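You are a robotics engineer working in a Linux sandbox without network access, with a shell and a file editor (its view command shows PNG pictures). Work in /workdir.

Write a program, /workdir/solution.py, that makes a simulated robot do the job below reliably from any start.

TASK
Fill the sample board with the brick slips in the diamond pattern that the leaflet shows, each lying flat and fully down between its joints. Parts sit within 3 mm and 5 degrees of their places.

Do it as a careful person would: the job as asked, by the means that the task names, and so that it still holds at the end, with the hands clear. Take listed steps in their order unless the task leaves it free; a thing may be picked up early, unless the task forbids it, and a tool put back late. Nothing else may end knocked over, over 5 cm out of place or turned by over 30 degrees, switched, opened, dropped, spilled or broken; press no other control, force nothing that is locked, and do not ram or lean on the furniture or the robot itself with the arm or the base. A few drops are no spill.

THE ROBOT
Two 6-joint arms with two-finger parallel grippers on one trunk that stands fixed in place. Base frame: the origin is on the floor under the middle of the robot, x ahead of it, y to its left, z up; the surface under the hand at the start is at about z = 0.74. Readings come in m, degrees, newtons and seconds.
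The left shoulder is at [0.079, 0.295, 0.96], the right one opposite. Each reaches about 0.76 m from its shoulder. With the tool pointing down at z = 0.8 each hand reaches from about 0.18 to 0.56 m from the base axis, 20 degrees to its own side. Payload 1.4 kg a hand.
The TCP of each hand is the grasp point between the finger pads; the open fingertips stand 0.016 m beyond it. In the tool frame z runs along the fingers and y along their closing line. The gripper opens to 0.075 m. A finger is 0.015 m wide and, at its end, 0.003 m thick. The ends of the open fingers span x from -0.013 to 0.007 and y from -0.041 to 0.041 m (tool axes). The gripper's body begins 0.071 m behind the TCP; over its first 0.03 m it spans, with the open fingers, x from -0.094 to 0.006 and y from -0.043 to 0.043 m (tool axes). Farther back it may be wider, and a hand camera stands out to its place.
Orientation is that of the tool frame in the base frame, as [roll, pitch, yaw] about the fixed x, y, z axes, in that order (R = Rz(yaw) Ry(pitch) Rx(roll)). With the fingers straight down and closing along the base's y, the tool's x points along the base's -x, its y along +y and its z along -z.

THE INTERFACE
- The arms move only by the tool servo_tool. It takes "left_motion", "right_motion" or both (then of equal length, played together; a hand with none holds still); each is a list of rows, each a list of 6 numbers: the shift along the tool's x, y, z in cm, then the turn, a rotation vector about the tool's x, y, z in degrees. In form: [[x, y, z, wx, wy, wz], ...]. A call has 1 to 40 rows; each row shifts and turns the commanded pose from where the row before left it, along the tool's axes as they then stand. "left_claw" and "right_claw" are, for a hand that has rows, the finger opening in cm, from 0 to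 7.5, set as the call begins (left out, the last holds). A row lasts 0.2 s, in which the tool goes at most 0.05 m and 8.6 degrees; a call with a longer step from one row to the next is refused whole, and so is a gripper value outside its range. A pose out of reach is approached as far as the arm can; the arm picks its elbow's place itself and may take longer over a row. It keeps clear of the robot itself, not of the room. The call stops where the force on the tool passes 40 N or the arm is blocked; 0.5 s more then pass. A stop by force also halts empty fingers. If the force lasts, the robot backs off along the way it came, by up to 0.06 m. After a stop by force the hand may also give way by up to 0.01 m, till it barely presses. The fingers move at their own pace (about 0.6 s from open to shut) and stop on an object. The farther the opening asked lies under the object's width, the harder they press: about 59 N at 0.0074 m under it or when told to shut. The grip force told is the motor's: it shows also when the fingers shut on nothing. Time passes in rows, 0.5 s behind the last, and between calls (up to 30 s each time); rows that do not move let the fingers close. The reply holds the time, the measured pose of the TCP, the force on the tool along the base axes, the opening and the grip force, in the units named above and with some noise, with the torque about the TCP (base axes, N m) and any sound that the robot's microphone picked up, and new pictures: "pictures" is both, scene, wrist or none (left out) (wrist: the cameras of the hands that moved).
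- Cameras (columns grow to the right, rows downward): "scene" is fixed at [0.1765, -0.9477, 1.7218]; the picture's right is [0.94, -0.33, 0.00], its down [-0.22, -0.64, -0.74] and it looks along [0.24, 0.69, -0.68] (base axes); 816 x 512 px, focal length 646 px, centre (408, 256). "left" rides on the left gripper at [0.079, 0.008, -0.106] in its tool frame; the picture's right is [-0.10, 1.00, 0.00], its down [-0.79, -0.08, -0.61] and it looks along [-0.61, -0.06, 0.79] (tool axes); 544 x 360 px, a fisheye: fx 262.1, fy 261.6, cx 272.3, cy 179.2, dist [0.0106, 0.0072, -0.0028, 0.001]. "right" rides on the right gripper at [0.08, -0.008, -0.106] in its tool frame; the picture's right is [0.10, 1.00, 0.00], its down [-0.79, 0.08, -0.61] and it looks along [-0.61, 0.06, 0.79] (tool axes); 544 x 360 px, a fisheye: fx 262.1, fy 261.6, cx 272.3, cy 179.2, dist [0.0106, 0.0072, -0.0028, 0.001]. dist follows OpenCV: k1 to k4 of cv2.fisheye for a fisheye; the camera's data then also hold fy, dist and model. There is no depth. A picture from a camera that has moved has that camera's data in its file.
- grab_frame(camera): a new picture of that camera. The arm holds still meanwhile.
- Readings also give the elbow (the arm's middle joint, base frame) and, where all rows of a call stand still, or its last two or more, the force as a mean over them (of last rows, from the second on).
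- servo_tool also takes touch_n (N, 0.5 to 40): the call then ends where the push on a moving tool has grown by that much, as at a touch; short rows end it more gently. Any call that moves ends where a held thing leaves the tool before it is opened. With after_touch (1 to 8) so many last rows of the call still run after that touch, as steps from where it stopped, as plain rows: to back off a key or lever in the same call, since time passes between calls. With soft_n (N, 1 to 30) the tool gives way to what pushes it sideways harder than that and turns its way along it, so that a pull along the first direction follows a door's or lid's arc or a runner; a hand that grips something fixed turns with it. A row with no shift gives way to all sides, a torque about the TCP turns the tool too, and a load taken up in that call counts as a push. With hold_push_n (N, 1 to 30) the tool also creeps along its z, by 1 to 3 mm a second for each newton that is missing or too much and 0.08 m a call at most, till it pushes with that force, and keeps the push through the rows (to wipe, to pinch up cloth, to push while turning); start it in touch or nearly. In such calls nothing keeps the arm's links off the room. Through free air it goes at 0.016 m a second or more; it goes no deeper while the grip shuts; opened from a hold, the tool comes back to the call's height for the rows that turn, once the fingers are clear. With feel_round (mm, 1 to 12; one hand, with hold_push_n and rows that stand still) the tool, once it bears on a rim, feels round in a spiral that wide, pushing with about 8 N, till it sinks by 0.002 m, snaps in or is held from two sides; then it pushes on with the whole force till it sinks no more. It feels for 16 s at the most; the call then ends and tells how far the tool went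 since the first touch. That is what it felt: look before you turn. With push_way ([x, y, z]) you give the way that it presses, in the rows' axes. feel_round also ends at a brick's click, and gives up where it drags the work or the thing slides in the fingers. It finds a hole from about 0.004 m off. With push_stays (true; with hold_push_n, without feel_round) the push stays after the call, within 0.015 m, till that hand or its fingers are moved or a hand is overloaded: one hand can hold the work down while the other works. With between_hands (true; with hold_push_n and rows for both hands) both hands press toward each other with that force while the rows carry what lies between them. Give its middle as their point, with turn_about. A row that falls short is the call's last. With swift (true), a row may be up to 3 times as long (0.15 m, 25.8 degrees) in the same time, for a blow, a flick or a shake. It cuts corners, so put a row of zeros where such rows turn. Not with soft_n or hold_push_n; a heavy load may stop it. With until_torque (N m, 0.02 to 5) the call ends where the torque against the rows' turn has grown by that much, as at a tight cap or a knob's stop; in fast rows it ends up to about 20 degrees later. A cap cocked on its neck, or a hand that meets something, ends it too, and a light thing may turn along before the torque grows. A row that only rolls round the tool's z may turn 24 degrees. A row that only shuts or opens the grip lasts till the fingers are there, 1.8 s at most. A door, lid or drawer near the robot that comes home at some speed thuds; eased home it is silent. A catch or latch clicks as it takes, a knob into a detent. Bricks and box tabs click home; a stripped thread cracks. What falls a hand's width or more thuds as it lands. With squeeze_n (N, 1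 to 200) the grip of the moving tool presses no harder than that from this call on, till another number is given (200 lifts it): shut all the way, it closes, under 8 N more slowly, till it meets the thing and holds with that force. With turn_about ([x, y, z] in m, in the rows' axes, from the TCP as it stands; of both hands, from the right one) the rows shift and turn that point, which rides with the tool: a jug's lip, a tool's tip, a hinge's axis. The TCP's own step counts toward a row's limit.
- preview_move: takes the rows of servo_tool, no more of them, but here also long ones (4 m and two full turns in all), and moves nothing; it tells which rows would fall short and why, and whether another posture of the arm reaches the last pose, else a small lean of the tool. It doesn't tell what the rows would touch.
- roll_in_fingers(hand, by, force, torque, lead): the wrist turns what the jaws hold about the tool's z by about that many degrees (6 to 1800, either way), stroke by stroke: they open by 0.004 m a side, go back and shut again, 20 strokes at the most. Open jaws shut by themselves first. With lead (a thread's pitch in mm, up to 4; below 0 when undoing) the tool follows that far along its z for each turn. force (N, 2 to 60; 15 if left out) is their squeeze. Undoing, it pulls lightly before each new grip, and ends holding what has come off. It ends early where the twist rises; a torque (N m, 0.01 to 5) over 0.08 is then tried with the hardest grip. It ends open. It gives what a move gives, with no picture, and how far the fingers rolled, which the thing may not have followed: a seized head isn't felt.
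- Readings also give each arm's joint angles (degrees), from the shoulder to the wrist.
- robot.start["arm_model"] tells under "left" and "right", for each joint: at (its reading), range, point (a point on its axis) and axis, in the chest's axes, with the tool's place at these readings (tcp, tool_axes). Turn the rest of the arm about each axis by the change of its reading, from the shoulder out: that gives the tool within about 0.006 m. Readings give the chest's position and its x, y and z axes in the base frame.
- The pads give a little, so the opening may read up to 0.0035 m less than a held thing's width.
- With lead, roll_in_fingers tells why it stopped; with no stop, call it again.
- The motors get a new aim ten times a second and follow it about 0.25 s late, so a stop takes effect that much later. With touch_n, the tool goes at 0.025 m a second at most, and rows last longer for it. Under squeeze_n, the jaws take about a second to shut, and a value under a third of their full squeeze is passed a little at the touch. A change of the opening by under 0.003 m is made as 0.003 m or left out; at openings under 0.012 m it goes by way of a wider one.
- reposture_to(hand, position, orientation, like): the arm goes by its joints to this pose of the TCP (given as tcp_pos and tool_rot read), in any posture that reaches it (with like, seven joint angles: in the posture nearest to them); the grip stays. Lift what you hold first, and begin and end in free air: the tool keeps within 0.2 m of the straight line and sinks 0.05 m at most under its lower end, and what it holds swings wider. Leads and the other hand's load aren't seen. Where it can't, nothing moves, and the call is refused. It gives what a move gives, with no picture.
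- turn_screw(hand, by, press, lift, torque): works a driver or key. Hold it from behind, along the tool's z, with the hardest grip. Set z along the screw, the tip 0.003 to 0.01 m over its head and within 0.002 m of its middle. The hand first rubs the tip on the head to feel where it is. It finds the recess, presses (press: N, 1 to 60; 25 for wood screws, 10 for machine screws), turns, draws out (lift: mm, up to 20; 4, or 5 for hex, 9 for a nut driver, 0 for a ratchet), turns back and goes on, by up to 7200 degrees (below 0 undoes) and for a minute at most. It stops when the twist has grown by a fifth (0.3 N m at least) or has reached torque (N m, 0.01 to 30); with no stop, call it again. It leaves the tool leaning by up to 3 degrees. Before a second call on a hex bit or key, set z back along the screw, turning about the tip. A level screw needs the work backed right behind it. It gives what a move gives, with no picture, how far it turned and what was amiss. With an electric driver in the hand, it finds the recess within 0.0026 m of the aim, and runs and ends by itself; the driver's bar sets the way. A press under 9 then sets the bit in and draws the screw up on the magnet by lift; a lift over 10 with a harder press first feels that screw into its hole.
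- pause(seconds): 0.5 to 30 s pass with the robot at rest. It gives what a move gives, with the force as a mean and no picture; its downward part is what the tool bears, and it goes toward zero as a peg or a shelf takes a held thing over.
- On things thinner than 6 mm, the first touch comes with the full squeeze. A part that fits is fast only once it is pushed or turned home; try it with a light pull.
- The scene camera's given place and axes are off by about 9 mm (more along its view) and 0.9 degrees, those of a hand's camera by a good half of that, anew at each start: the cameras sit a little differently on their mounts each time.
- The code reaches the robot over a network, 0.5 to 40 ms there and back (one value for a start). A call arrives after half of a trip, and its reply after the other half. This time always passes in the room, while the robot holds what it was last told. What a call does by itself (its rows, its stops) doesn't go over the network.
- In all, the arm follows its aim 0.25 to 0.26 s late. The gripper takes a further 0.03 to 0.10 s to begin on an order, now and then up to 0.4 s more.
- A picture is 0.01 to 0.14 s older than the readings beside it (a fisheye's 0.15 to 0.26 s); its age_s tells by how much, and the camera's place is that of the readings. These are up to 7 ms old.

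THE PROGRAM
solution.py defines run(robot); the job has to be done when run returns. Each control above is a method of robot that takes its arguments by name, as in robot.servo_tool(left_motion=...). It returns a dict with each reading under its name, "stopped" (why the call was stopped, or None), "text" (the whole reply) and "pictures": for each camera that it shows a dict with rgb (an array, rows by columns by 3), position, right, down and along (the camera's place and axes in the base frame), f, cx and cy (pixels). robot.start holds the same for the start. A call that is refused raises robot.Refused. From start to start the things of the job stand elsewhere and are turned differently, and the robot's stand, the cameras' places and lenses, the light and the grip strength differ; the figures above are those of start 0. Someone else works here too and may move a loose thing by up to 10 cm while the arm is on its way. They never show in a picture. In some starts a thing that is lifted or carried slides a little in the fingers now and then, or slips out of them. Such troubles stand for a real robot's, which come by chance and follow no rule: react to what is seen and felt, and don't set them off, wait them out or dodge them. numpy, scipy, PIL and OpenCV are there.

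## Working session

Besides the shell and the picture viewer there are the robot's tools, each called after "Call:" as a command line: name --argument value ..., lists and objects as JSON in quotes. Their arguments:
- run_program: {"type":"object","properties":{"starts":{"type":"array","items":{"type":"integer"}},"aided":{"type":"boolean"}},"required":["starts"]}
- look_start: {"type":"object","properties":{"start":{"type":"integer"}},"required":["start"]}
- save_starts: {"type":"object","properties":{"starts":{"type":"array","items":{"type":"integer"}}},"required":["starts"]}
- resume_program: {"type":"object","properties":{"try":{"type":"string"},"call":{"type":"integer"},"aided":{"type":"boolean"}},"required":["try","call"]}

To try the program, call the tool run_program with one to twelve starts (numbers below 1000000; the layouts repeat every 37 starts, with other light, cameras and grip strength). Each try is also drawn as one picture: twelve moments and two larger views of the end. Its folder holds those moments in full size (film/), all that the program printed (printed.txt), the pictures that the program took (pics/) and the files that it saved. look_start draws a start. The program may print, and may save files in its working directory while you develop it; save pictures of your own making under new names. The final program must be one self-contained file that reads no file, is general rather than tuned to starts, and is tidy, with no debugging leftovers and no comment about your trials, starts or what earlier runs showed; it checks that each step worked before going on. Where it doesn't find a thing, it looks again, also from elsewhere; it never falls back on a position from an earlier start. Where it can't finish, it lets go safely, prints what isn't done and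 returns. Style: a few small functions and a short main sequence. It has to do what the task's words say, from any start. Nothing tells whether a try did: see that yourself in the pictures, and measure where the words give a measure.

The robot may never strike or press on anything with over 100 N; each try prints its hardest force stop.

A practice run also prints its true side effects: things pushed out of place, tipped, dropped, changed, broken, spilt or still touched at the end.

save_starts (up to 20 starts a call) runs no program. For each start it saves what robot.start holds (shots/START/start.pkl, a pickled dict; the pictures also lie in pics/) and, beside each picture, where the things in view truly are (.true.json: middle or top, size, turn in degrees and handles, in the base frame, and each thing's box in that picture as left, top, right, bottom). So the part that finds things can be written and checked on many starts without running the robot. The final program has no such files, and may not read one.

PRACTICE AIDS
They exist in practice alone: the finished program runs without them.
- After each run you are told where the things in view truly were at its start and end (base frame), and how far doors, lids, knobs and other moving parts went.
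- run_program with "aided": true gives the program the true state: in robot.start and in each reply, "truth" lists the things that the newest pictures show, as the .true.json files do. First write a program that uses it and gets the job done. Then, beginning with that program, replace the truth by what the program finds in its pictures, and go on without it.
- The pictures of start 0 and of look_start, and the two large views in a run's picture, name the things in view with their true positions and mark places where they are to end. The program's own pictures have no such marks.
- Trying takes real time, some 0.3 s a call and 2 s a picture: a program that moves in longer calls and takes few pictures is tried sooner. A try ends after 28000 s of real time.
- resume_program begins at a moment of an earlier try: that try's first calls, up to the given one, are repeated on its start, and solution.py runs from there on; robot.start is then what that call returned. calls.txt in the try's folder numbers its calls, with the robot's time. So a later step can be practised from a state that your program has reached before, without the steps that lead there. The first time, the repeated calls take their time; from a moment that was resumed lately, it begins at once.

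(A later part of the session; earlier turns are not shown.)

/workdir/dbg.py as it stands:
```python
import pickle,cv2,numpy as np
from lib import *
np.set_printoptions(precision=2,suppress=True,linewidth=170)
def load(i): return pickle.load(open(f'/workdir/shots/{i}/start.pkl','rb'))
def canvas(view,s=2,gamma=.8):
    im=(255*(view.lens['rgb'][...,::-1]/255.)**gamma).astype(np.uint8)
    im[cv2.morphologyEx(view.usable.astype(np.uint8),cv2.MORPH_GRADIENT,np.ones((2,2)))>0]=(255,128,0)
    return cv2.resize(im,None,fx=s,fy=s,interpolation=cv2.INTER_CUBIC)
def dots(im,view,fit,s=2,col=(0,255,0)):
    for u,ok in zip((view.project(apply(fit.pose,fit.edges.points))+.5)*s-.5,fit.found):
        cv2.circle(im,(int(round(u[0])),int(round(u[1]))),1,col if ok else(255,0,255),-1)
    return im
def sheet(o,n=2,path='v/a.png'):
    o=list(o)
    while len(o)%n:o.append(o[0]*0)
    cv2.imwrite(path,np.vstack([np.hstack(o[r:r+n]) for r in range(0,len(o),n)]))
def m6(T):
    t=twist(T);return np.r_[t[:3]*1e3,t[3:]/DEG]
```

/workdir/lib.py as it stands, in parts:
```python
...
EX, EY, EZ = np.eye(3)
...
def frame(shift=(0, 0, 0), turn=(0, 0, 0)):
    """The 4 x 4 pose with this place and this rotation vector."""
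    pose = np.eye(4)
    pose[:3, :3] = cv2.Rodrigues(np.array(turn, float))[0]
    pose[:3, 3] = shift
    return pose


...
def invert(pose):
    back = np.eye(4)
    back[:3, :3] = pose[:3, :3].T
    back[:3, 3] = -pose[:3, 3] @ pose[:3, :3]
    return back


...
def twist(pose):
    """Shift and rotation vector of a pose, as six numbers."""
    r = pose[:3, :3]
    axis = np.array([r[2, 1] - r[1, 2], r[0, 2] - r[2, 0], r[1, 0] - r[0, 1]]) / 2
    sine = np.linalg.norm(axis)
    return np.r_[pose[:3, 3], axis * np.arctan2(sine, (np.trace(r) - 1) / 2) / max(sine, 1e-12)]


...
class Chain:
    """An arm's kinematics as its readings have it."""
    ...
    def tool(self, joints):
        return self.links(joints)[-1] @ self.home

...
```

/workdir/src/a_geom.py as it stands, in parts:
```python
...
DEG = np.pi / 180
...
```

Call:
run_program --starts '[3]' --aided true

```text
start 3: the program ran to its end; ended at 252 s after 253 calls; force stops 0; side effects: none; picture: runs/005_start3/film.png
truly, at the start (base frame, m): red brick slip middle [0.556, -0.21, 0.75], turned -97.0 degrees; yellow brick slip middle [0.342, 0.458, 0.75], turned -75.0 degrees; red brick slip middle [0.252, -0.367, 0.75], turned -74.0 degrees; red half slip middle [0.557, -0.355, 0.75], turned -7.0 degrees; grey brick slip middle [0.337, 0.326, 0.75], turned -88.0 degrees; grey brick slip middle [0.335, -0.2, 0.75], turned -90.0 degrees; red half slip middle [0.585, 0.427, 0.75], turned -60.0 degrees; grey brick slip middle [0.352, -0.37, 0.75], turned -87.0 degrees; grey brick slip middle [0.427, -0.23, 0.75], turned -93.0 degrees; red half slip middle [0.431, -0.365, 0.75], turned -94.0 degrees; grey brick slip middle [0.577, 0.304, 0.75], turned 111.0 degrees; grey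 brick slip middle [0.222, -0.215, 0.75], turned -73.0 degrees; red half slip middle [0.481, 0.432, 0.75], turned -100.0 degrees; red brick slip middle [0.453, 0.328, 0.75], turned -86.0 degrees; yellow brick slip middle [0.238, 0.32, 0.75], turned -62.0 degrees; red brick slip middle [0.216, 0.445, 0.75], turned -91.0 degrees
truly, at the end (base frame, m): red brick slip middle [0.556, -0.21, 0.75], turned -97.0 degrees; yellow brick slip middle [0.342, 0.458, 0.75], turned -75.0 degrees; red brick slip middle [0.252, -0.367, 0.75], turned -74.0 degrees; red half slip middle [0.557, -0.355, 0.75], turned -7.0 degrees; grey brick slip middle [0.337, 0.326, 0.75], turned -88.0 degrees; grey brick slip middle [0.335, -0.2, 0.75], turned -90.0 degrees; red half slip middle [0.585, 0.427, 0.75], turned -60.0 degrees; grey brick slip middle [0.352, -0.37, 0.75], turned -87.0 degrees; grey brick slip middle [0.427, -0.23, 0.75], turned -93.0 degrees; red half slip middle [0.431, -0.365, 0.75], turned -94.0 degrees; grey brick slip middle [0.577, 0.304, 0.75], turned 111.0 degrees; grey brick slip middle [0.222, -0.215, 0.75], turned -73.0 degrees; red half slip middle [0.481, 0.432, 0.75], turned -100.0 degrees; red brick slip middle [0.453, 0.328, 0.75], turned -86.0 degrees; yellow brick slip middle [0.238, 0.32, 0.75], turned -62.0 degrees; red brick slip middle [0.216, 0.445, 0.75], turned -91.0 degrees
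```

```bash
cd /workdir && cat > an10.py <<'E'
from dbg import *
L=pickle.load(open('runs/005_start3/log.pkl','rb'));s=load(3)
import matplotlib;matplotlib.use('agg');import matplotlib.pyplot as P
f,A=P.subplots(4,6,figsize=(18,11));b=-1;D={}
for h,tag,q,qr,F,t,stop,txt in L:
    if tag=='base':b+=1;q0=q
    if tag in('ramp','wait','jump','base'):D.setdefault(b,[]).append((tag,(q-q0)/DEG,(qr-q0)/DEG))
for r,b in enumerate([0,1,3,4]):
    for j in range(6):
        for tg,st in(('ramp','.-'),('jump','rx'),('wait','g+'),('base','ko')):
            A[r,j].plot([d[1][j] for d in D[b] if d[0]==tg],[d[1][j]-d[2][j] for d in D[b] if d[0]==tg],st)
        A[r,j].grid()
P.tight_layout();P.savefig('v/a.png',dpi=80)
on=False
for h,tag,q,qr,F,t,stop,txt in L:
    K=Chain(s,h)
    if tag=='press':on=True
    if on:print(tag,K.tool(q)[:3,3]*1e3,K.tool(qr)[:3,3]*1e3,(q-qr)/DEG,F,t,stop)
    if tag=='park':on=False
print([l[7] for l in L if l[1]=='touch'][0])
E
python3 an10.py
```

```text
Traceback (most recent call last):
  File "/workdir/an10.py", line 3, in <module>
    import matplotlib;matplotlib.use('agg');import matplotlib.pyplot as P
    ^^^^^^^^^^^^^^^^^
ModuleNotFoundError: No module named 'matplotlib'
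```

```bash
cd /workdir && cat > an10.py <<'E'
from dbg import *
L=pickle.load(open('runs/005_start3/log.pkl','rb'));s=load(3)
b=-1;D={}
for h,tag,q,qr,F,t,stop,txt in L:
    if tag=='base':b+=1;q0=q
    if tag in('ramp','wait','jump','base'):D.setdefault(b,[]).append((tag,(q-q0)/DEG,(qr-q0)/DEG))
for b in(0,1):
  for i,d in enumerate(D[b]):
    if d[0]!='ramp' or i%2 or 7<i<16:print(b,d[0],'%.1f'%d[1][0],d[1]-d[2])
on=False
for h,tag,q,qr,F,t,stop,txt in L:
    K=Chain(s,h)
    if tag=='press':on=True
    if on:print(tag,(K.tool(q)[:3,3]*1e3).round(),K.tool(qr)[:3,3]*1e3,(q-qr)/DEG,F,stop)
    if tag=='park':on=False
print([l[7] for l in L if l[1]=='touch'][0])
E
python3 an10.py
```

```text
0 base 0.0 [ 0.43  0.71  0.7  -0.8  -0.    0.62]
0 ramp 0.2 [ 0.47  0.53  0.39 -0.44  0.12  0.77]
0 ramp 0.6 [0.11 0.61 0.05 0.03 0.1  0.1 ]
0 ramp 1.0 [0.12 0.33 0.24 0.24 0.21 0.29]
0 ramp 1.4 [0.1  0.22 0.09 0.19 0.21 0.4 ]
0 ramp 1.6 [0.14 0.39 0.09 0.3  0.38 0.43]
0 ramp 1.4 [-0.1   0.16 -0.13  0.22  0.08 -0.01]
0 ramp 1.2 [ 0.03 -0.08 -0.25 -0.08  0.07  0.13]
0 ramp 1.0 [-0.13 -0.19 -0.44 -0.08 -0.19 -0.13]
0 ramp 0.8 [-0.28 -0.43 -0.01 -0.22 -0.21 -0.24]
0 ramp 0.6 [-0.39 -0.54 -0.2  -0.36 -0.15 -0.24]
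0 ramp 0.4 [-0.43 -0.46 -0.28 -0.43 -0.25 -0.37]
0 ramp 0.2 [-0.45 -0.71 -0.23 -0.32 -0.46 -0.48]
0 ramp -0.2 [-0.18 -0.56 -0.33 -0.32 -0.19 -0.28]
0 ramp -0.6 [-0.22 -0.48 -0.14 -0.18 -0.16 -0.13]
0 ramp -1.0 [-0.1  -0.47 -0.47 -0.12 -0.31 -0.23]
0 ramp -1.4 [-0.2  -0.45 -0.36 -0.27 -0.29 -0.37]
0 ramp -1.4 [-0.14 -0.31 -0.2   0.13 -0.3  -0.33]
0 ramp -1.0 [-0.11  0.07  0.09  0.24 -0.05 -0.08]
0 ramp -0.6 [0.34 0.32 0.29 0.17 0.29 0.3 ]
0 ramp -0.2 [0.28 0.48 0.11 0.41 0.23 0.37]
0 ramp 0.2 [0.17 0.41 0.04 0.25 0.18 0.37]
0 ramp 0.6 [ 0.23  0.38 -0.02  0.56  0.25  0.53]
0 ramp 1.0 [0.26 0.12 0.28 0.13 0.37 0.22]
0 ramp 1.4 [0.29 0.31 0.35 0.19 0.45 0.32]
0 wait 1.6 [0.26 0.37 0.24 0.07 0.4  0.35]
0 wait 1.6 [0.25 0.37 0.2  0.1  0.4  0.34]
0 wait 1.6 [0.25 0.32 0.25 0.01 0.42 0.44]
0 jump -3.0 [ 0.01  0.03 -0.85 -0.26 -0.18 -0.13]
0 wait -3.0 [ 0.04  0.   -0.79 -0.29 -0.18 -0.1 ]
0 jump 3.0 [0.32 0.76 0.1  0.15 0.32 0.25]
0 wait 3.0 [ 0.26  0.78 -0.01  0.04  0.37  0.19]
0 jump -1.0 [-0.38 -0.42 -0.47 -0.06 -0.34 -0.51]
0 wait -1.0 [-0.38 -0.42 -0.45 -0.09 -0.34 -0.41]
0 jump 1.0 [ 0.04 -0.05  0.    0.34  0.21  0.09]
0 wait 1.0 [-0.04 -0.14  0.05  0.27  0.14  0.  ]
1 base 0.0 [-0.2   0.65 -0.1   0.21 -0.25 -0.3 ]
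1 ramp 0.2 [-0.12  0.68 -0.63  0.49 -0.09 -0.12]
1 ramp 0.6 [ 0.13  0.8  -0.74  0.23  0.19  0.22]
1 ramp 1.0 [ 0.27  0.72 -0.47  0.3   0.47  0.54]
1 ramp 1.4 [ 0.18  0.66 -0.35  0.26  0.24  0.09]
1 ramp 1.6 [ 0.24  0.66 -0.23  0.09  0.27  0.22]
1 ramp 1.4 [ 0.14  0.02  0.07 -0.14  0.17  0.02]
1 ramp 1.2 [ 0.12 -0.25  0.65 -0.43  0.03 -0.07]
1 ramp 1.0 [-0.09 -0.31 -0.47  0.16 -0.17 -0.28]
1 ramp 0.8 [-0.18 -0.35 -0.38 -0.04 -0.17 -0.14]
1 ramp 0.6 [-0.2  -0.75 -0.17 -0.19 -0.13 -0.14]
1 ramp 0.4 [-0.28 -0.88 -0.06 -0.23 -0.24 -0.31]
1 ramp 0.2 [-0.39 -0.77 -0.33 -0.06 -0.46 -0.52]
1 ramp -0.2 [-0.27 -0.86 -0.1   0.02 -0.34 -0.07]
1 ramp -0.6 [-0.29 -0.8   0.01 -0.27 -0.43 -0.3 ]
1 ramp -1.0 [-0.33 -0.84  0.35 -0.16 -0.41 -0.56]
1 ramp -1.4 [-0.31 -0.61 -0.23 -0.05 -0.44 -0.28]
1 ramp -1.4 [-0.09 -0.54  0.16 -0.15 -0.09 -0.19]
1 ramp -1.0 [ 0.15 -0.03 -0.2   0.19  0.32  0.17]
1 ramp -0.6 [ 0.32  0.32 -0.16  0.13  0.36  0.48]
1 ramp -0.2 [ 0.19  0.22 -0.26 -0.16  0.34  0.19]
1 ramp 0.2 [ 0.1   0.56 -0.12 -0.13  0.26  0.3 ]
1 ramp 0.6 [ 0.24  0.82 -0.39  0.51  0.36  0.34]
1 ramp 1.0 [ 0.3   0.87 -0.41  0.3   0.53  0.48]
1 ramp 1.4 [ 0.31  0.98 -1.22  0.83  0.2   0.61]
1 wait 1.6 [ 0.33  0.63  0.1  -0.07  0.34  0.41]
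1 wait 1.6 [ 0.32  0.66  0.01 -0.02  0.34  0.4 ]
1 wait 1.6 [ 0.3   0.69 -0.07  0.03  0.34  0.39]
1 jump -3.0 [-0.12 -0.2  -1.54  0.48 -0.36 -0.43]
1 wait -3.0 [-0.08 -0.23 -1.48  0.45 -0.36 -0.4 ]
1 jump 3.0 [ 0.26  0.32  0.42 -0.35  0.41  0.35]
1 wait 3.0 [ 0.29  0.29  0.42 -0.33  0.42  0.28]
1 jump -1.0 [-0.1  -0.84 -0.52 -0.01 -0.48 -0.52]
1 wait -1.0 [-0.04 -0.78 -0.21 -0.06 -0.33 -0.17]
1 jump 1.0 [0.65 0.68 0.23 0.21 0.26 0.52]
1 wait 1.0 [ 0.5   0.18  0.54 -0.33  0.19  0.56]
press [430. 540. 790.] [432.4 542.8 796.1] [-0.05  0.24  1.01 -0.83 -0.57 -0.25] [-1.0, -0.6, 0.4] None
press [430. 540. 786.] [431.7 542.2 792.5] [-0.08  0.47  0.69 -0.75 -0.57 -0.28] [0.2, -0.4, 0.6] None
press [430. 540. 782.] [431.6 542.6 788.7] [ 0.01  0.46  0.79 -0.89 -0.48 -0.19] [0.2, -0.1, 1.2] None
press [430. 540. 778.] [432.2 542.5 784.5] [-0.08  0.39  0.86 -0.83 -0.57 -0.27] [0.1, -0.4, 0.3] None
press [430. 540. 774.] [432.1 542.5 780.7] [-0.05  0.34  1.02 -1.08 -0.53 -0.25] [-0.7, -0.9, 1.1] None
press [430. 540. 770.] [432.7 542.6 776.3] [-0.1   0.3   0.98 -0.87 -0.57 -0.29] [0.4, -0.9, 1.3] None
press [430. 540. 766.] [431.9 542.5 772. ] [-0.02  0.4   0.75 -0.78 -0.48 -0.22] [0.5, 1.0, 1.2] None
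press [430. 540. 762.] [431.4 542.4 768.4] [-0.    0.55  0.57 -0.75 -0.48 -0.2 ] [-0.1, 0.8, 1.1] None
press [430. 540. 758.] [432.  542.4 765. ] [-0.07  0.56  0.69 -0.84 -0.57 -0.27] [0.2, -0.4, 1.2] None
press [430. 540. 754.] [432.2 542.8 760.6] [-0.02  0.37  0.98 -1.07 -0.53 -0.22] [-0.2, -0.8, 0.7] None
press [430. 540. 750.] [432.1 543.  757.1] [ 0.03  0.51  0.85 -0.99 -0.48 -0.17] [-0.9, -0.2, 1.7] None
press [430. 540. 746.] [432.3 543.4 756.3] [ 0.06  0.87  1.05 -1.55 -0.48 -0.14] [-0.8, -0.2, 3.8] None
press [430. 540. 742.] [432.4 543.1 756. ] [-0.02  1.4   1.04 -2.02 -0.57 -0.21] [-0.3, -0.3, 6.2] None
press [430. 540. 738.] [432.  543.2 755.7] [ 0.02  1.96  0.99 -2.53 -0.57 -0.18] [-1.5, -2.1, 6.3] None
press [430. 540. 734.] [432.1 543.1 755.5] [ 0.    2.47  1.06 -3.11 -0.57 -0.19] [-2.3, -1.0, 9.4] None
press [430. 540. 730.] [432.6 543.3 755.2] [-0.04  2.91  1.21 -3.66 -0.66 -0.24] [-1.4, -2.0, 12.6] None
press [430. 540. 726.] [432.3 543.6 755. ] [-0.04  3.42  1.27 -4.27 -0.8  -0.34] [-2.0, -2.1, 13.2] None
press [430. 540. 722.] [432.2 543.7 754.8] [-0.02  3.97  1.27 -4.82 -0.8  -0.32] [-1.9, -2.7, 15.7] None
press [430. 540. 724.] [432.3 543.7 754.9] [-0.03  3.68  1.3  -4.56 -0.8  -0.33] [-3.5, -2.4, 13.4] None
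press [430. 540. 728.] [432.3 543.6 755.2] [-0.04  3.16  1.27 -4.01 -0.8  -0.34] [-3.4, -1.3, 12.8] None
press [430. 540. 732.] [432.3 543.6 755.4] [-0.04  2.63  1.24 -3.45 -0.8  -0.34] [-1.6, -1.8, 10.8] None
press [430. 540. 736.] [432.3 543.6 755.7] [-0.04  2.12  1.2  -2.89 -0.8  -0.34] [-1.6, -1.1, 9.4] None
press [430. 540. 740.] [432.4 543.4 755.9] [-0.07  1.6   1.14 -2.32 -0.8  -0.37] [-0.8, -0.4, 7.9] None
press [430. 540. 744.] [432.4 543.3 756.2] [-0.12  1.13  0.98 -1.65 -0.89 -0.42] [0.2, 0.0, 4.7] None
press [430. 540. 748.] [432.4 543.3 756.6] [-0.12  0.66  0.9  -1.1  -0.89 -0.42] [2.2, 0.1, 3.6] None
press [430. 540. 752.] [432.3 543.2 756.6] [-0.13  0.16  0.75 -0.45 -0.89 -0.42] [1.5, 1.4, 2.5] None
press [430. 540. 756.] [432.1 543.3 756.9] [-0.06 -0.14  0.3   0.48 -0.79 -0.25] [1.3, 0.5, 1.3] None
press [430. 540. 760.] [431.7 542.7 757.2] [-0.09 -0.59  0.15  0.94 -0.75 -0.29] [2.6, 1.7, -0.5] None
press [430. 540. 764.] [428.  540.2 758.3] [-0.07 -0.76 -0.18  0.55 -0.54 -0.28] [1.1, 0.5, -1.3] None
press [430. 540. 768.] [427.8 539.9 762.1] [-0.08 -0.81 -0.12  0.4  -0.5  -0.28] [0.7, 0.6, -1.1] None
press [430. 540. 772.] [426.5 539.4 765. ] [-0.06 -0.86 -0.31  0.42 -0.5  -0.37] [-0.4, -0.2, -0.6] None
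press [430. 540. 776.] [425.7 539.2 768.1] [-0.04 -0.97 -0.32  0.32 -0.51 -0.34] [0.3, 0.3, -0.3] None
press [430. 540. 780.] [425.8 539.2 771.2] [-0.03 -1.01 -0.49  0.61 -0.46 -0.33] [-0.6, -0.9, -1.0] None
press [430. 540. 784.] [426.6 538.7 776. ] [-0.13 -0.97 -0.34  0.43 -0.46 -0.34] [-0.2, 0.5, -0.7] None
press [430. 540. 788.] [427.  539.2 780.4] [-0.1  -0.85 -0.48  0.66 -0.46 -0.3 ] [0.2, -0.2, -0.3] None
up [430. 540. 820.] [427.5 539.6 812.9] [-0.08 -0.78 -0.44  0.56 -0.46 -0.28] [-0.7, 0.1, -0.4] None
touch [430. 540. 720.] [435.1 544.6 757.1] [-0.02  4.28  1.85 -5.35 -0.61 -0.21] [0.5, 0.8, -0.2] stopped in row 3 (left hand): the force on the tool changed by as much as was asked; the commanded pose now lies on the row's line, as far along as the tool got
wait [430. 540. 720.] [435.1 544.6 757.1] [ 0.01  4.26  1.92 -5.45 -0.52 -0.18] [-0.6, -0.2, 0.9] None
wait [430. 540. 720.] [435.1 544.6 757.1] [ 0.01  4.26  1.92 -5.45 -0.52 -0.18] [0.8, -1.4, 0.4] None
up [430. 540. 800.] [432.2 542.3 829.7] [-0.1   2.1   3.67 -5.8  -0.58 -0.3 ] [-1.0, -0.7, -0.9] None
park [300. 420. 920.] [307.  419.8 952.8] [-0.78  0.55  6.96 -6.76 -0.4  -0.97] [0.9, 1.1, 0.0] None
t: 146.3
left_tcp_pos: [0.4351, 0.5446, 0.7571]
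left_tool_rot: [179.6, -0.9, 90.2]
left_ft_force: [0.5, 0.8, -0.2]
left_ft_torque: [-0.03, 0.03, -0.01]
left_grip_width: 0.0
left_grip_force: 44.4
left_joint angles: [-27.9, 47.3, 0.0, 90.8, 41.2, 90.6, -117.7]
left_elbow: [0.249, 0.4002, 1.1389]
right_tcp_pos: [0.3137, -0.1126, 0.9605]
right_tool_rot: [179.3, 0.2, -179.9]
right_ft_force: [0.3, -0.9, -0.2]
right_ft_torque: [-0.02, 0.01, 0.01]
right_grip_width: 0.0749
right_grip_force: 0.0
right_joint angles: [32.0, 17.1, 0.0, 89.3, 73.1, 89.5, 31.9]
right_elbow: [0.1431, -0.2481, 1.2121]
left joints allow a turn about the tool's z of: [0.0, -240.0]
chest position: [0.0001, 0.0, 0.96]
chest axes: [[1.0, 0.0, 0.0], [0.0, 1.0, 0.0], [0.0, 0.0, 1.0]]
stopped in row 3 (left hand): the force on the tool changed by as much as was asked; the commanded pose now lies on the row's line, as far along as the tool got
```

```bash
cd /workdir && cat runs/004_start19/printed.txt | cut -c1-420 | head -30; python3 - <<'E'
import pickle
L=pickle.load(open('runs/004_start19/log.pkl','rb'))
T=[r['text'] for n,k,r in L if n=='preview_move']
for t in T[:6]+T[12:18]:print(t,'\n')
print([r for n,k,r in L if n=='preview_move'][3].keys())
print(pickle.load(open('boards.pkl','rb')))
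E
```

```text
left 0.15 0 [ 0. -0. -1.] ['ok', 'ok', ": the arm would meet the robot's body; short by 0.042 m and 0.0 degrees; no clear posture ", ": the arm would meet the robot's body; short by 0.074 m and 0.0 degrees; no clear posture ", ": the arm would meet the robot's body; short by 0.095 m and 0.0 degrees; no clear posture ", ": the arm would meet the robot's body; short by 0.115 m and 0.0 degrees; no clear posture "]
left 0.15 15 [-0.26  0.   -0.97] ['ok', 'ok', 'ok', ": the arm would meet the robot's body; short by 0.049 m and 3.0 degrees; no clear posture ", ": the arm would meet the robot's body; short by 0.079 m and 5.0 degrees; no clear posture ", ": the arm would meet the robot's body; short by 0.102 m and 6.0 degrees; no clear posture "]
left 0.15 30 [-0.5   0.   -0.87] ['ok', 'ok', 'ok', ": the arm would meet the robot's body; short by 0.028 m and 4.0 degrees; no clear posture ", ": the arm would meet the robot's body; short by 0.067 m and 9.0 degrees; no clear posture ", ": the arm would meet the robot's body; short by 0.094 m and 12.0 degrees; no clear posture"]
left 0.3 0 [ 0. -0. -1.] ['ok', 'ok', ": the arm would meet the robot's body; short by 0.03 m and 0.0 degrees; no clear posture r", ": the arm would meet the robot's body; short by 0.054 m and 0.0 degrees; no clear posture ", ": the arm would meet the robot's body; short by 0.072 m and 0.0 degrees; no clear posture ", ": the arm would meet the robot's body; short by 0.089 m and 0.0 degrees; no clear posture "]
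left 0.3 15 [-0.26  0.   -0.97] ['ok', 'ok', ": the arm would meet the robot's body; short by 0.003 m and 0.0 degrees; no clear posture ", ": the arm would meet the robot's body; short by 0.037 m and 4.0 degrees; no clear posture ", ": the arm would meet the robot's body; short by 0.06 m and 5.0 degrees; no clear posture r", ": the arm would meet the robot's body; short by 0.08 m and 7.0 degrees; no clear posture r"]
left 0.3 30 [-0.5   0.   -0.87] ['ok', 'ok', 'ok', ": the arm would meet the robot's body; short by 0.021 m and 4.0 degrees; no clear posture ", ": the arm would meet the robot's body; short by 0.052 m and 9.0 degrees; no clear posture ", ": the arm would meet the robot's body; short by 0.073 m and 12.0 degrees; no clear posture"]
left 0.45 0 [ 0. -0. -1.] ['ok', ': joint 6 at its end (1 is at the shoulder); short by 0.015 m and 0.0 degrees; no clear po', ": the arm would meet the robot's body; short by 0.04 m and 0.0 degrees; no clear posture r", ": the arm would meet the robot's body; short by 0.073 m and 0.0 degrees; no clear posture ", ": the arm would meet the robot's body; short by 0.095 m and 0.0 degrees; no clear posture ", ": the arm 
left 0.45 15 [-0.26  0.   -0.97] ['ok', 'ok', 'ok', ": the arm would meet the robot's body; short by 0.049 m and 3.0 degrees; no clear posture ", ": the arm would meet the robot's body; short by 0.078 m and 5.0 degrees; no clear posture ", ": the arm would meet the robot's body; short by 0.103 m and 6.0 degrees; no clear posture "]
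left 0.45 30 [-0.5   0.   -0.87] ['ok', 'ok', 'ok', ": the arm would meet the robot's body; short by 0.027 m and 4.0 degrees; no clear posture ", ": the arm would meet the robot's body; short by 0.067 m and 9.0 degrees; no clear posture ", ": the arm would meet the robot's body; short by 0.092 m and 12.0 degrees; no clear posture"]
right 0.15 0 [-0. -0. -1.] ['ok', 'ok', "1: the arm would meet the robot's body; short by 0.04 m and 0.0 degrees; no clear posture ", "1: the arm would meet the robot's body; short by 0.073 m and 0.0 degrees; no clear posture", "1: the arm would meet the robot's body; short by 0.093 m and 0.0 degrees; no clear posture", "1: the arm would meet the robot's body; short by 0.115 m and 0.0 degrees; no clear posture"]
right 0.15 15 [-0.26 -0.   -0.97] ['ok', 'ok', 'ok', "1: the arm would meet the robot's body; short by 0.049 m and 3.0 degrees; no clear posture", "1: the arm would meet the robot's body; short by 0.078 m and 5.0 degrees; no clear posture", "1: the arm would meet the robot's body; short by 0.103 m and 6.0 degrees; no clear posture"]
right 0.15 30 [-0.5  -0.   -0.87] ['ok', 'ok', 'ok', "1: the arm would meet the robot's body; short by 0.028 m and 4.0 degrees; no clear posture", "1: the arm would meet the robot's body; short by 0.067 m and 9.0 degrees; no clear posture", "1: the arm would meet the robot's body; short by 0.094 m and 12.0 degrees; no clear postur"]
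right 0.3 0 [-0. -0. -1.] ['ok', 'ok', "1: the arm would meet the robot's body; short by 0.03 m and 0.0 degrees; no clear posture ", "1: the arm would meet the robot's body; short by 0.054 m and 0.0 degrees; no clear posture", "1: the arm would meet the robot's body; short by 0.072 m and 0.0 degrees; no clear posture", "1: the arm would meet the robot's body; short by 0.089 m and 0.0 degrees; no clear posture"]
right 0.3 15 [-0.26 -0.   -0.97] ['ok', 'ok', "1: the arm would meet the robot's body; short by 0.005 m and 0.0 degrees; no clear posture", "1: the arm would meet the robot's body; short by 0.037 m and 4.0 degrees; no clear posture", "1: the arm would meet the robot's body; short by 0.06 m and 5.0 degrees; no clear posture ", "1: the arm would meet the robot's body; short by 0.08 m and 7.0 degrees; no clear posture "
right 0.3 30 [-0.5  -0.   -0.87] ['ok', 'ok', 'ok', "1: the arm would meet the robot's body; short by 0.022 m and 4.0 degrees; no clear posture", "1: the arm would meet the robot's body; short by 0.052 m and 9.0 degrees; no clear posture", "1: the arm would meet the robot's body; short by 0.074 m and 12.0 degrees; no clear postur"]
right 0.45 0 [-0. -0. -1.] ['ok', '1: joint 6 at its end (1 is at the shoulder); short by 0.018 m and 0.0 degrees; no clear p', "1: the arm would meet the robot's body; short by 0.042 m and 0.0 degrees; no clear posture", "1: the arm would meet the robot's body; short by 0.074 m and 0.0 degrees; no clear posture", "1: the arm would meet the robot's body; short by 0.095 m and 0.0 degrees; no clear posture", "1: the ar
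right 0.45 15 [-0.26 -0.   -0.97] ['ok', 'ok', 'ok', "1: the arm would meet the robot's body; short by 0.051 m and 3.0 degrees; no clear posture", "1: the arm would meet the robot's body; short by 0.079 m and 5.0 degrees; no clear posture", "1: the arm would meet the robot's body; short by 0.102 m and 6.0 degrees; no clear posture"]
right 0.45 30 [-0.5  -0.   -0.87] ['ok', 'ok', 'ok', "1: the arm would meet the robot's body; short by 0.03 m and 4.0 degrees; no clear posture ", "1: the arm would meet the robot's body; short by 0.067 m and 9.0 degrees; no clear posture", "1: the arm would meet the robot's body; short by 0.095 m and 12.0 degrees; no clear postur"]
every row is in reach 

every row is in reach 

left hand would fall short: row 1 (row 1: the arm would meet the robot's body; short by 0.042 m and 0.0 degrees; no clear posture reaches the last pose from here; it does with the tool turned by [0.0, 30.0, 0.0] degrees about the base axes) 

left hand would fall short: row 1 (row 1: the arm would meet the robot's body; short by 0.074 m and 0.0 degrees; no clear posture reaches the last pose from here) 

left hand would fall short: row 1 (row 1: the arm would meet the robot's body; short by 0.095 m and 0.0 degrees; no clear posture reaches the last pose from here) 

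left hand would fall short: row 1 (row 1: the arm would meet the robot's body; short by 0.115 m and 0.0 degrees; no clear posture reaches the last pose from here) 

every row is in reach 

every row is in reach 

every row is in reach 

left hand would fall short: row 1 (row 1: the arm would meet the robot's body; short by 0.028 m and 4.0 degrees; no clear posture reaches the last pose from here) 

left hand would fall short: row 1 (row 1: the arm would meet the robot's body; short by 0.067 m and 9.0 degrees; no clear posture reaches the last pose from here) 

left hand would fall short: row 1 (row 1: the arm would meet the robot's body; short by 0.094 m and 12.0 degrees; no clear posture reaches the last pose from here) 

dict_keys(['stopped', 'text', 'left hand would fall short', 'pictures'])
{0: [array([ 4.57333265e-01,  4.06189565e-02,  7.61439978e-01, -4.29482106e-01,
        3.18129829e+00, -2.39613468e+00,  9.67139282e+01]), array([ 4.55149741e-01,  6.50842964e-02,  7.49817661e-01, -5.00927167e-01,
        3.21158018e-01,  2.93454837e+00,  1.18726089e+02])], 1: [array([ 3.99977350e-01, -4.36591178e-02,  7.55266631e-01,  1.08421485e+00,
       -9.24391164e-01,  5.24133335e+00,  1.27250511e+02]), array([ 3.67925333e-01, -5.05429131e-02,  7.67748834e-01, -5.20312990e-01,
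       -3.51092975e-02,  1.39622859e+00,  1.40413193e+02])], 2: [array([ 3.62631952e-01,  5.26820435e-02,  7.56626129e-01,  9.14039058e-01,
        2.24983575e+00, -1.37627963e+00,  1.32591248e+02]), array([ 3.84665790e-01,  4.38901808e-02,  7.62289457e-01,  9.63674843e-01,
        1.42723690e+00, -3.90582891e+00,  1.48520340e+02])], 3: [array([ 3.67834738e-01,  3.93919750e-02,  7.76000519e-01, -1.48020462e+00,
       -4.75260938e-02, -1.54642026e+00,  1.98610626e+02]), array([ 3.84285914e-01,  5.83036337e-02,  7.72003469e-01,  1.28083384e+00,
       -2.84087672e+00, -1.05192324e+00,  1.26723892e+02])], 4: [array([ 4.15331294e-01, -3.80019192e-03,  7.61988245e-01, -2.45853310e-01,
       -7.25545164e-01, -1.92715155e+00,  1.61101303e+02]), array([ 4.29397588e-01,  6.39678787e-03,  7.66939945e-01, -5.01577160e-01,
        1.59885324e-02,  2.97661357e+00,  1.35982773e+02])], 5: [array([ 3.72388068e-01, -6.50183909e-02,  7.76170153e-01, -2.58234829e+00,
       -1.84855688e+00, -1.24029678e+00,  1.20236328e+02]), array([ 3.67338379e-01, -4.35253656e-02,  7.65290982e-01,  1.79705347e+00,
        3.32913161e+00,  9.73163750e-01,  9.76958542e+01])], 6: [array([ 3.67656969e-01,  9.82926589e-04,  7.58931943e-01,  1.58323571e+00,
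        7.71185999e-01, -2.44976135e+00,  1.10029343e+02]), array([ 3.66667288e-01, -8.28451165e-03,  7.57275918e-01, -3.16617525e-01,
        3.06246697e+00, -3.38854672e-01,  1.12100136e+02])], 7: [array([ 3.38522275e-01,  3.71707938e-02,  7.60035495e-01, -2.31083167e+00,
        1.18031566e+00,  5.98404927e+00,  1.33071304e+02]), array([ 3.21473934e-01,  3.89481765e-02,  7.60612099e-01, -9.81306809e-01,
        4.44024222e-01, -5.28565973e-02,  1.35931595e+02])], 8: [array([ 3.82895720e-01, -1.06274692e-01,  7.70469785e-01, -6.01562428e-01,
       -1.82307541e+00,  2.28890426e+00,  1.67753204e+02]), array([ 3.74528869e-01, -1.11604741e-01,  7.62761082e-01, -2.55661635e+00,
        5.92450205e-01,  2.11413421e+00,  1.32469833e+02])], 9: [array([ 4.75535647e-01, -2.49516608e-03,  7.74973403e-01, -7.34926261e-01,
       -7.63553357e-01,  7.95072770e-01,  1.53947495e+02]), array([4.53636672e-01, 1.91310624e-02, 7.62631573e-01, 1.39794179e+00,
       2.74201265e+00, 3.06248126e+00, 1.19577721e+02])], 10: [array([ 4.75610597e-01,  7.52238235e-02,  7.57415506e-01,  4.11980616e+00,
       -7.30363334e-01,  8.10854345e-01,  1.05392258e+02]), array([ 4.92220292e-01,  3.67608102e-02,  7.50244164e-01, -1.98803587e+00,
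        1.20333934e-01, -2.24946306e+00,  1.05554268e+02])], 11: [array([ 4.59207070e-01, -9.56102664e-02,  7.62367199e-01,  6.11186490e-01,
        7.53754242e-01,  3.82092424e+00,  1.49742981e+02]), array([ 4.15523965e-01, -1.03066885e-01,  7.58676827e-01, -7.12643324e-01,
        1.16916895e+00,  2.51161141e-01,  1.35238022e+02])], 12: [array([4.22065939e-01, 9.78723947e-02, 7.60294787e-01, 1.27742375e-01,
       6.40790074e-01, 5.66634503e-02, 1.70998795e+02]), array([ 4.36367043e-01,  9.13388283e-02,  7.64239961e-01, -1.00788405e+00,
       -4.06209309e-01, -2.22475757e+00,  1.26560822e+02])], 13: [array([ 4.27730770e-01, -1.04689168e-01,  7.70446910e-01, -1.93709577e+00,
       -1.73591967e-01,  1.52662121e+00,  1.35900681e+02]), array([ 4.24066634e-01, -9.42080565e-02,  7.69698264e-01,  1.24055518e+00,
        8.25924336e-02,  9.59590202e-01,  1.62487518e+02])], 14: [array([ 3.82358141e-01,  1.06332411e-01,  7.60657654e-01,  8.10004330e-01,
       -2.72430138e+00, -1.63815493e+00,  1.36136871e+02]), array([ 3.78976210e-01,  8.86008433e-02,  7.60278210e-01, -2.50274846e+00,
        4.61396064e-01,  6.89863877e-01,  1.15890091e+02])], 15: [array([ 4.44589934e-01, -2.37343255e-02,  7.46165580e-01, -3.14192869e-01,
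        2.34956851e+00, -2.88308452e+00,  1.02967834e+02]), array([ 4.44555829e-01, -7.58010277e-03,  7.31556868e-01, -2.61583066e+00,
        2.28278826e+00,  2.11688266e+00,  7.47769241e+01])], 16: [array([ 4.08162013e-01, -1.12509748e-02,  7.72310431e-01, -1.91169875e+00,
        1.16931149e+00, -1.44787252e+00,  1.22625778e+02]), array([ 4.28548521e-01,  2.03811502e-02,  7.92119258e-01,  2.27406057e+00,
       -2.94552505e+00,  9.19397212e-02,  7.71410294e+01])], 17: [array([4.30674134e-01, 5.93349410e-02, 7.49920133e-01, 1.54679424e-01,
       1.89007213e+00, 1.82084021e+00, 1.34796829e+02]), array([ 0.45009233,  0.07446549,  0.77528272,  3.51446312, -5.55947665,
       -0.15747146, 70.0317688 ])], 18: [array([ 3.79397441e-01, -5.96135591e-02,  7.76769245e-01, -1.20798581e+00,
       -2.57815406e+00, -1.94331097e-01,  1.22459023e+02]), array([ 3.84672786e-01, -5.73395258e-02,  7.66873795e-01, -1.03680310e-01,
        9.35631655e-01, -2.07093298e+00,  1.63768478e+02])], 19: [array([ 3.03491831e-01,  4.87058779e-02,  7.58758007e-01,  6.50297560e-01,
        2.02871164e+00, -6.44130419e+00,  1.27385887e+02]), array([ 3.30347075e-01,  6.17964931e-02,  7.69542508e-01,  6.02405710e-01,
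       -2.24808403e+00,  1.28432666e+00,  1.46184433e+02])]}
```

View /workdir/shots/19/pics/000_scene.png

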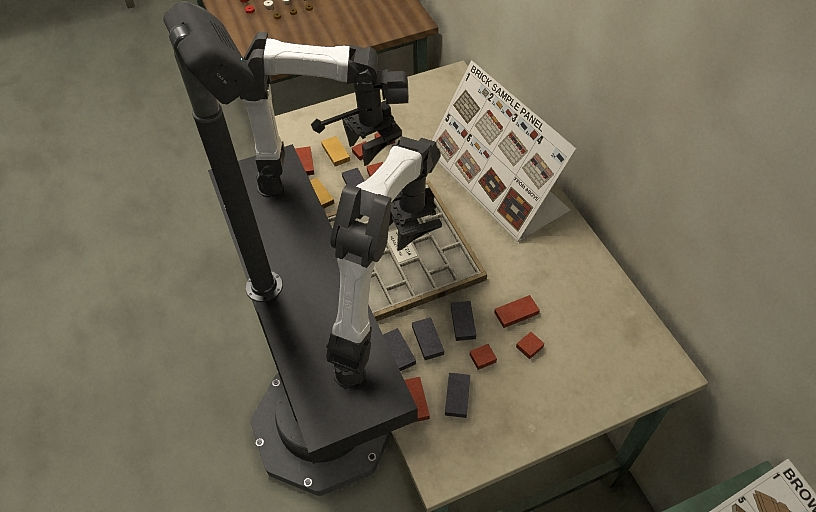

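```bash
cd /workdir && cat > exp/e2.py <<'E'

import pickle,re
def down(p,yaw,lean=0,tilt=0): return frame(p,EZ*yaw*DEG)@frame(turn=EX*(180+tilt)*DEG)@frame(turn=EY*lean*DEG)
def row(a,b): return (twist(invert(a)@b)*np.repeat([100,1/DEG],3)).tolist()
def run(robot):
    h='left';K=Chain(robot.start,h);OUT={}
    robot.reposture_to(hand='right',position=[.3,-.42,.92],orientation=[180,0,-90])
    r=robot.reposture_to(hand=h,position=[.33,.2,.92],orientation=[180,0,120]);print(r['text'][:400])
    cur=down([.33,.2,.92],120)
    def limit(y,z,yaw,lean,tilt):
        xs=.26-.004*np.arange(34);P=[cur,down([.3,y,z+.05],yaw,lean,tilt)]+[down([x,y,z],yaw,lean,tilt) for x in xs]
        t=robot.preview_move(**{h+'_motion':[row(a,b) for a,b in zip(P,P[1:])]})['text'];m=re.search(r'rows? (\d+)',t)
        OUT[y,z,yaw,lean,tilt]=t
        if not m:return ' <128'
        k=int(m.group(1))-2
        return ('%4.0f'%(xs[k]*1e3+4) if k>=0 else '   -')+('b' if 'body' in t else 'j' if 'joint' in t else '?')
    for y in(.05,.3):
        for tilt in(0,10,20,30):print('yaw 90 y',y,'tilt',tilt,*[limit(y,.78,90,l,tilt) for l in(-60,-45,-30,-15,0,15,30,45,60)])
    for y in(.05,.3,.45):
        for yaw in(60,75,105,120,150,180,210,240,270):print('y',y,'yaw',yaw,*[limit(y,.775,yaw,l,0) for l in(-30,-15,0,15,30,45)])
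    for tilt in(0,15,30):print('z tilt',tilt,*[limit(.05,z,90,0,tilt) for z in(.76,.78,.8,.82,.84,.86,.88,.9)])
    pickle.dump(OUT,open('log.pkl','wb'))
E
cat lib.py exp/e2.py > solution.py
```

```text
(no output)
```

Call:
run_program --starts '[19]' --aided true

```text
start 19: the program ran to its end; ended at 7 s after 260 calls; force stops 0; side effects: none; picture: runs/006_start19/film.png
truly, at the start (base frame, m): red brick slip middle [0.512, -0.251, 0.75], turned -180.0 degrees; yellow brick slip middle [0.29, 0.464, 0.75], turned -86.0 degrees; red brick slip middle [0.183, -0.366, 0.75], turned -101.0 degrees; red half slip middle [0.495, -0.349, 0.75], turned -72.0 degrees; grey brick slip middle [0.299, 0.315, 0.75], turned -90.0 degrees; grey brick slip middle [0.278, -0.232, 0.75], turned -95.0 degrees; red half slip middle [0.444, 0.453, 0.75], turned -89.0 degrees; grey brick slip middle [0.279, -0.395, 0.75], turned 59.0 degrees; grey brick slip middle [0.378, -0.221, 0.75], turned -108.0 degrees; red half slip middle [0.378, -0.331, 0.75], turned -90.0 degrees; grey brick slip middle [0.462, 0.331, 0.75], turned -103.0 degrees; grey brick slip middle [0.198, -0.231, 0.75], turned -87.0 degrees; red half slip middle [0.364, 0.431, 0.75], turned -78.0 degrees; red brick slip middle [0.37, 0.308, 0.75], turned -93.0 degrees; yellow brick slip middle [0.186, 0.323, 0.75], turned -80.0 degrees; red brick slip middle [0.19, 0.462, 0.75], turned -103.0 degrees
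truly, at the end (base frame, m): red brick slip middle [0.512, -0.251, 0.75], turned -180.0 degrees; yellow brick slip middle [0.29, 0.464, 0.75], turned -86.0 degrees; red brick slip middle [0.183, -0.366, 0.75], turned -101.0 degrees; red half slip middle [0.495, -0.349, 0.75], turned -72.0 degrees; grey brick slip middle [0.299, 0.315, 0.75], turned -90.0 degrees; grey brick slip middle [0.278, -0.232, 0.75], turned -95.0 degrees; red half slip middle [0.444, 0.453, 0.75], turned -89.0 degrees; grey brick slip middle [0.279, -0.395, 0.75], turned 59.0 degrees; grey brick slip middle [0.378, -0.221, 0.75], turned -108.0 degrees; red half slip middle [0.378, -0.331, 0.75], turned -90.0 degrees; grey brick slip middle [0.462, 0.331, 0.75], turned -103.0 degrees; grey brick slip middle [0.198, -0.231, 0.75], turned -87.0 degrees; red half slip middle [0.364, 0.431, 0.75], turned -78.0 degrees; red brick slip middle [0.37, 0.308, 0.75], turned -93.0 degrees; yellow brick slip middle [0.186, 0.323, 0.75], turned -80.0 degrees; red brick slip middle [0.19, 0.462, 0.75], turned -103.0 degrees
0.9254]
left_tool_rot: [179.4, 0.4, 120.3]
left_ft_force: [-0.5, -0.3, 1.4]
left_ft_torque: [0.02, 0.01, 0.03]
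left_grip_width: 0.0751
left_grip_force: 0.0
left_joint angles: [25.3, 12.1, 0.0, 103.6, 63.6, 90.3, -34.4]
left_elbow: [0.1282, 0.2679, 1.2181]
right_tcp_pos: [0.3011, -0.421, 0.9199]
right_tool_rot: [179.5, -0.2, -90.2]
right_ft_force: [2.0, 0.6, 0.
yaw 90 y 0.05 tilt 0  228b  228b  228b  228b  228b  228b  228b    -j    -j
yaw 90 y 0.05 tilt 10  220b  220b  216b  216b  216b  220b    -j    -j    -j
yaw 90 y 0.05 tilt 20  216b  212b  208b  204b  204b  212b    -j    -j    -j
yaw 90 y 0.05 tilt 30  208b  204b  204b  204b  204b    -j    -j    -j    -j
yaw 90 y 0.3 tilt 0    -j  264j  228b  228b  228b  228b  228b  228b  228b
yaw 90 y 0.3 tilt 10    -j  236j  216b  216b  216b  220b  224b  224b  224b
yaw 90 y 0.3 tilt 20    -j  212b  208b  204b  204b  212b  224b  228b  224b
yaw 90 y 0.3 tilt 30  264j  204b  204b  204b  204b  204b  216b  228b  228b
y 0.05 yaw 60  240b  256b  264b  264b  264b  264b
y 0.05 yaw 75  232b  244b  248b  252b  252b  244b
y 0.05 yaw 105  232b  228b  224b  224b  220b    -j
y 0.05 yaw 120  236b  228b  220b  212b    -j    -j
y 0.05 yaw 150  264b  264b  200b  188b    -j    -j
y 0.05 yaw 180  264b  264b  172b  168b  160b    -j
y 0.05 yaw 210  264b  264b  200b  188b  184b  176b
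y 0.05 yaw 240  264j  236b  220b  212b  208b  200b
y 0.05 yaw 270    -j    -j    -j    -j    -j    -j
y 0.3 yaw 60    -j    -j  264b  264b  264b  264b
y 0.3 yaw 75  264j  244b  248b  252b  252b  244b
y 0.3 yaw 105  232b  228b  224b  224b  220b  216b
y 0.3 yaw 120  236b  228b  220b  216b  208b  200b
y 0.3 yaw 150  264b  264b  200b  188b  184b  176b
y 0.3 yaw 180  264b  264b  204b  180b  160b  152b
y 0.3 yaw 210  264b  264b  200b  188b  184b  176b
y 0.3 yaw 240  256b  236b  220b  212b  208b  200b
y 0.3 yaw 270  228b  228b  228b  228b  228b  228b
y 0.45 yaw 60    -j    -j    -j    -j    -j    -j
y 0.45 yaw 75    -j    -j    -j    -j  264j  244b
y 0.45 yaw 105  264j  224j  224b  224b  220b  216b
y 0.45 yaw 120  224b  224b  220b  212b  208b  200b
y 0.45 yaw 150  228b  212b  200b  188b  184b  176b
y 0.45 yaw 180  208b  192b  172b  168b  160b    -j
y 0.45 yaw 210  264b  264b  160b  144b  140b    -j
y 0.45 yaw 240  256b  236b  144b  132b  <128    -j
y 0.45 yaw 270  228b  228b  <128  <128  <128  <128
z tilt 0  228b  228b  228b  220b  212b  204b  <128  <128
z tilt 15  212b  212b  208b  208b  208b  208b  132b  <128
z tilt 30  196b  204b  208b  208b    -j    -j    -j    -j
```

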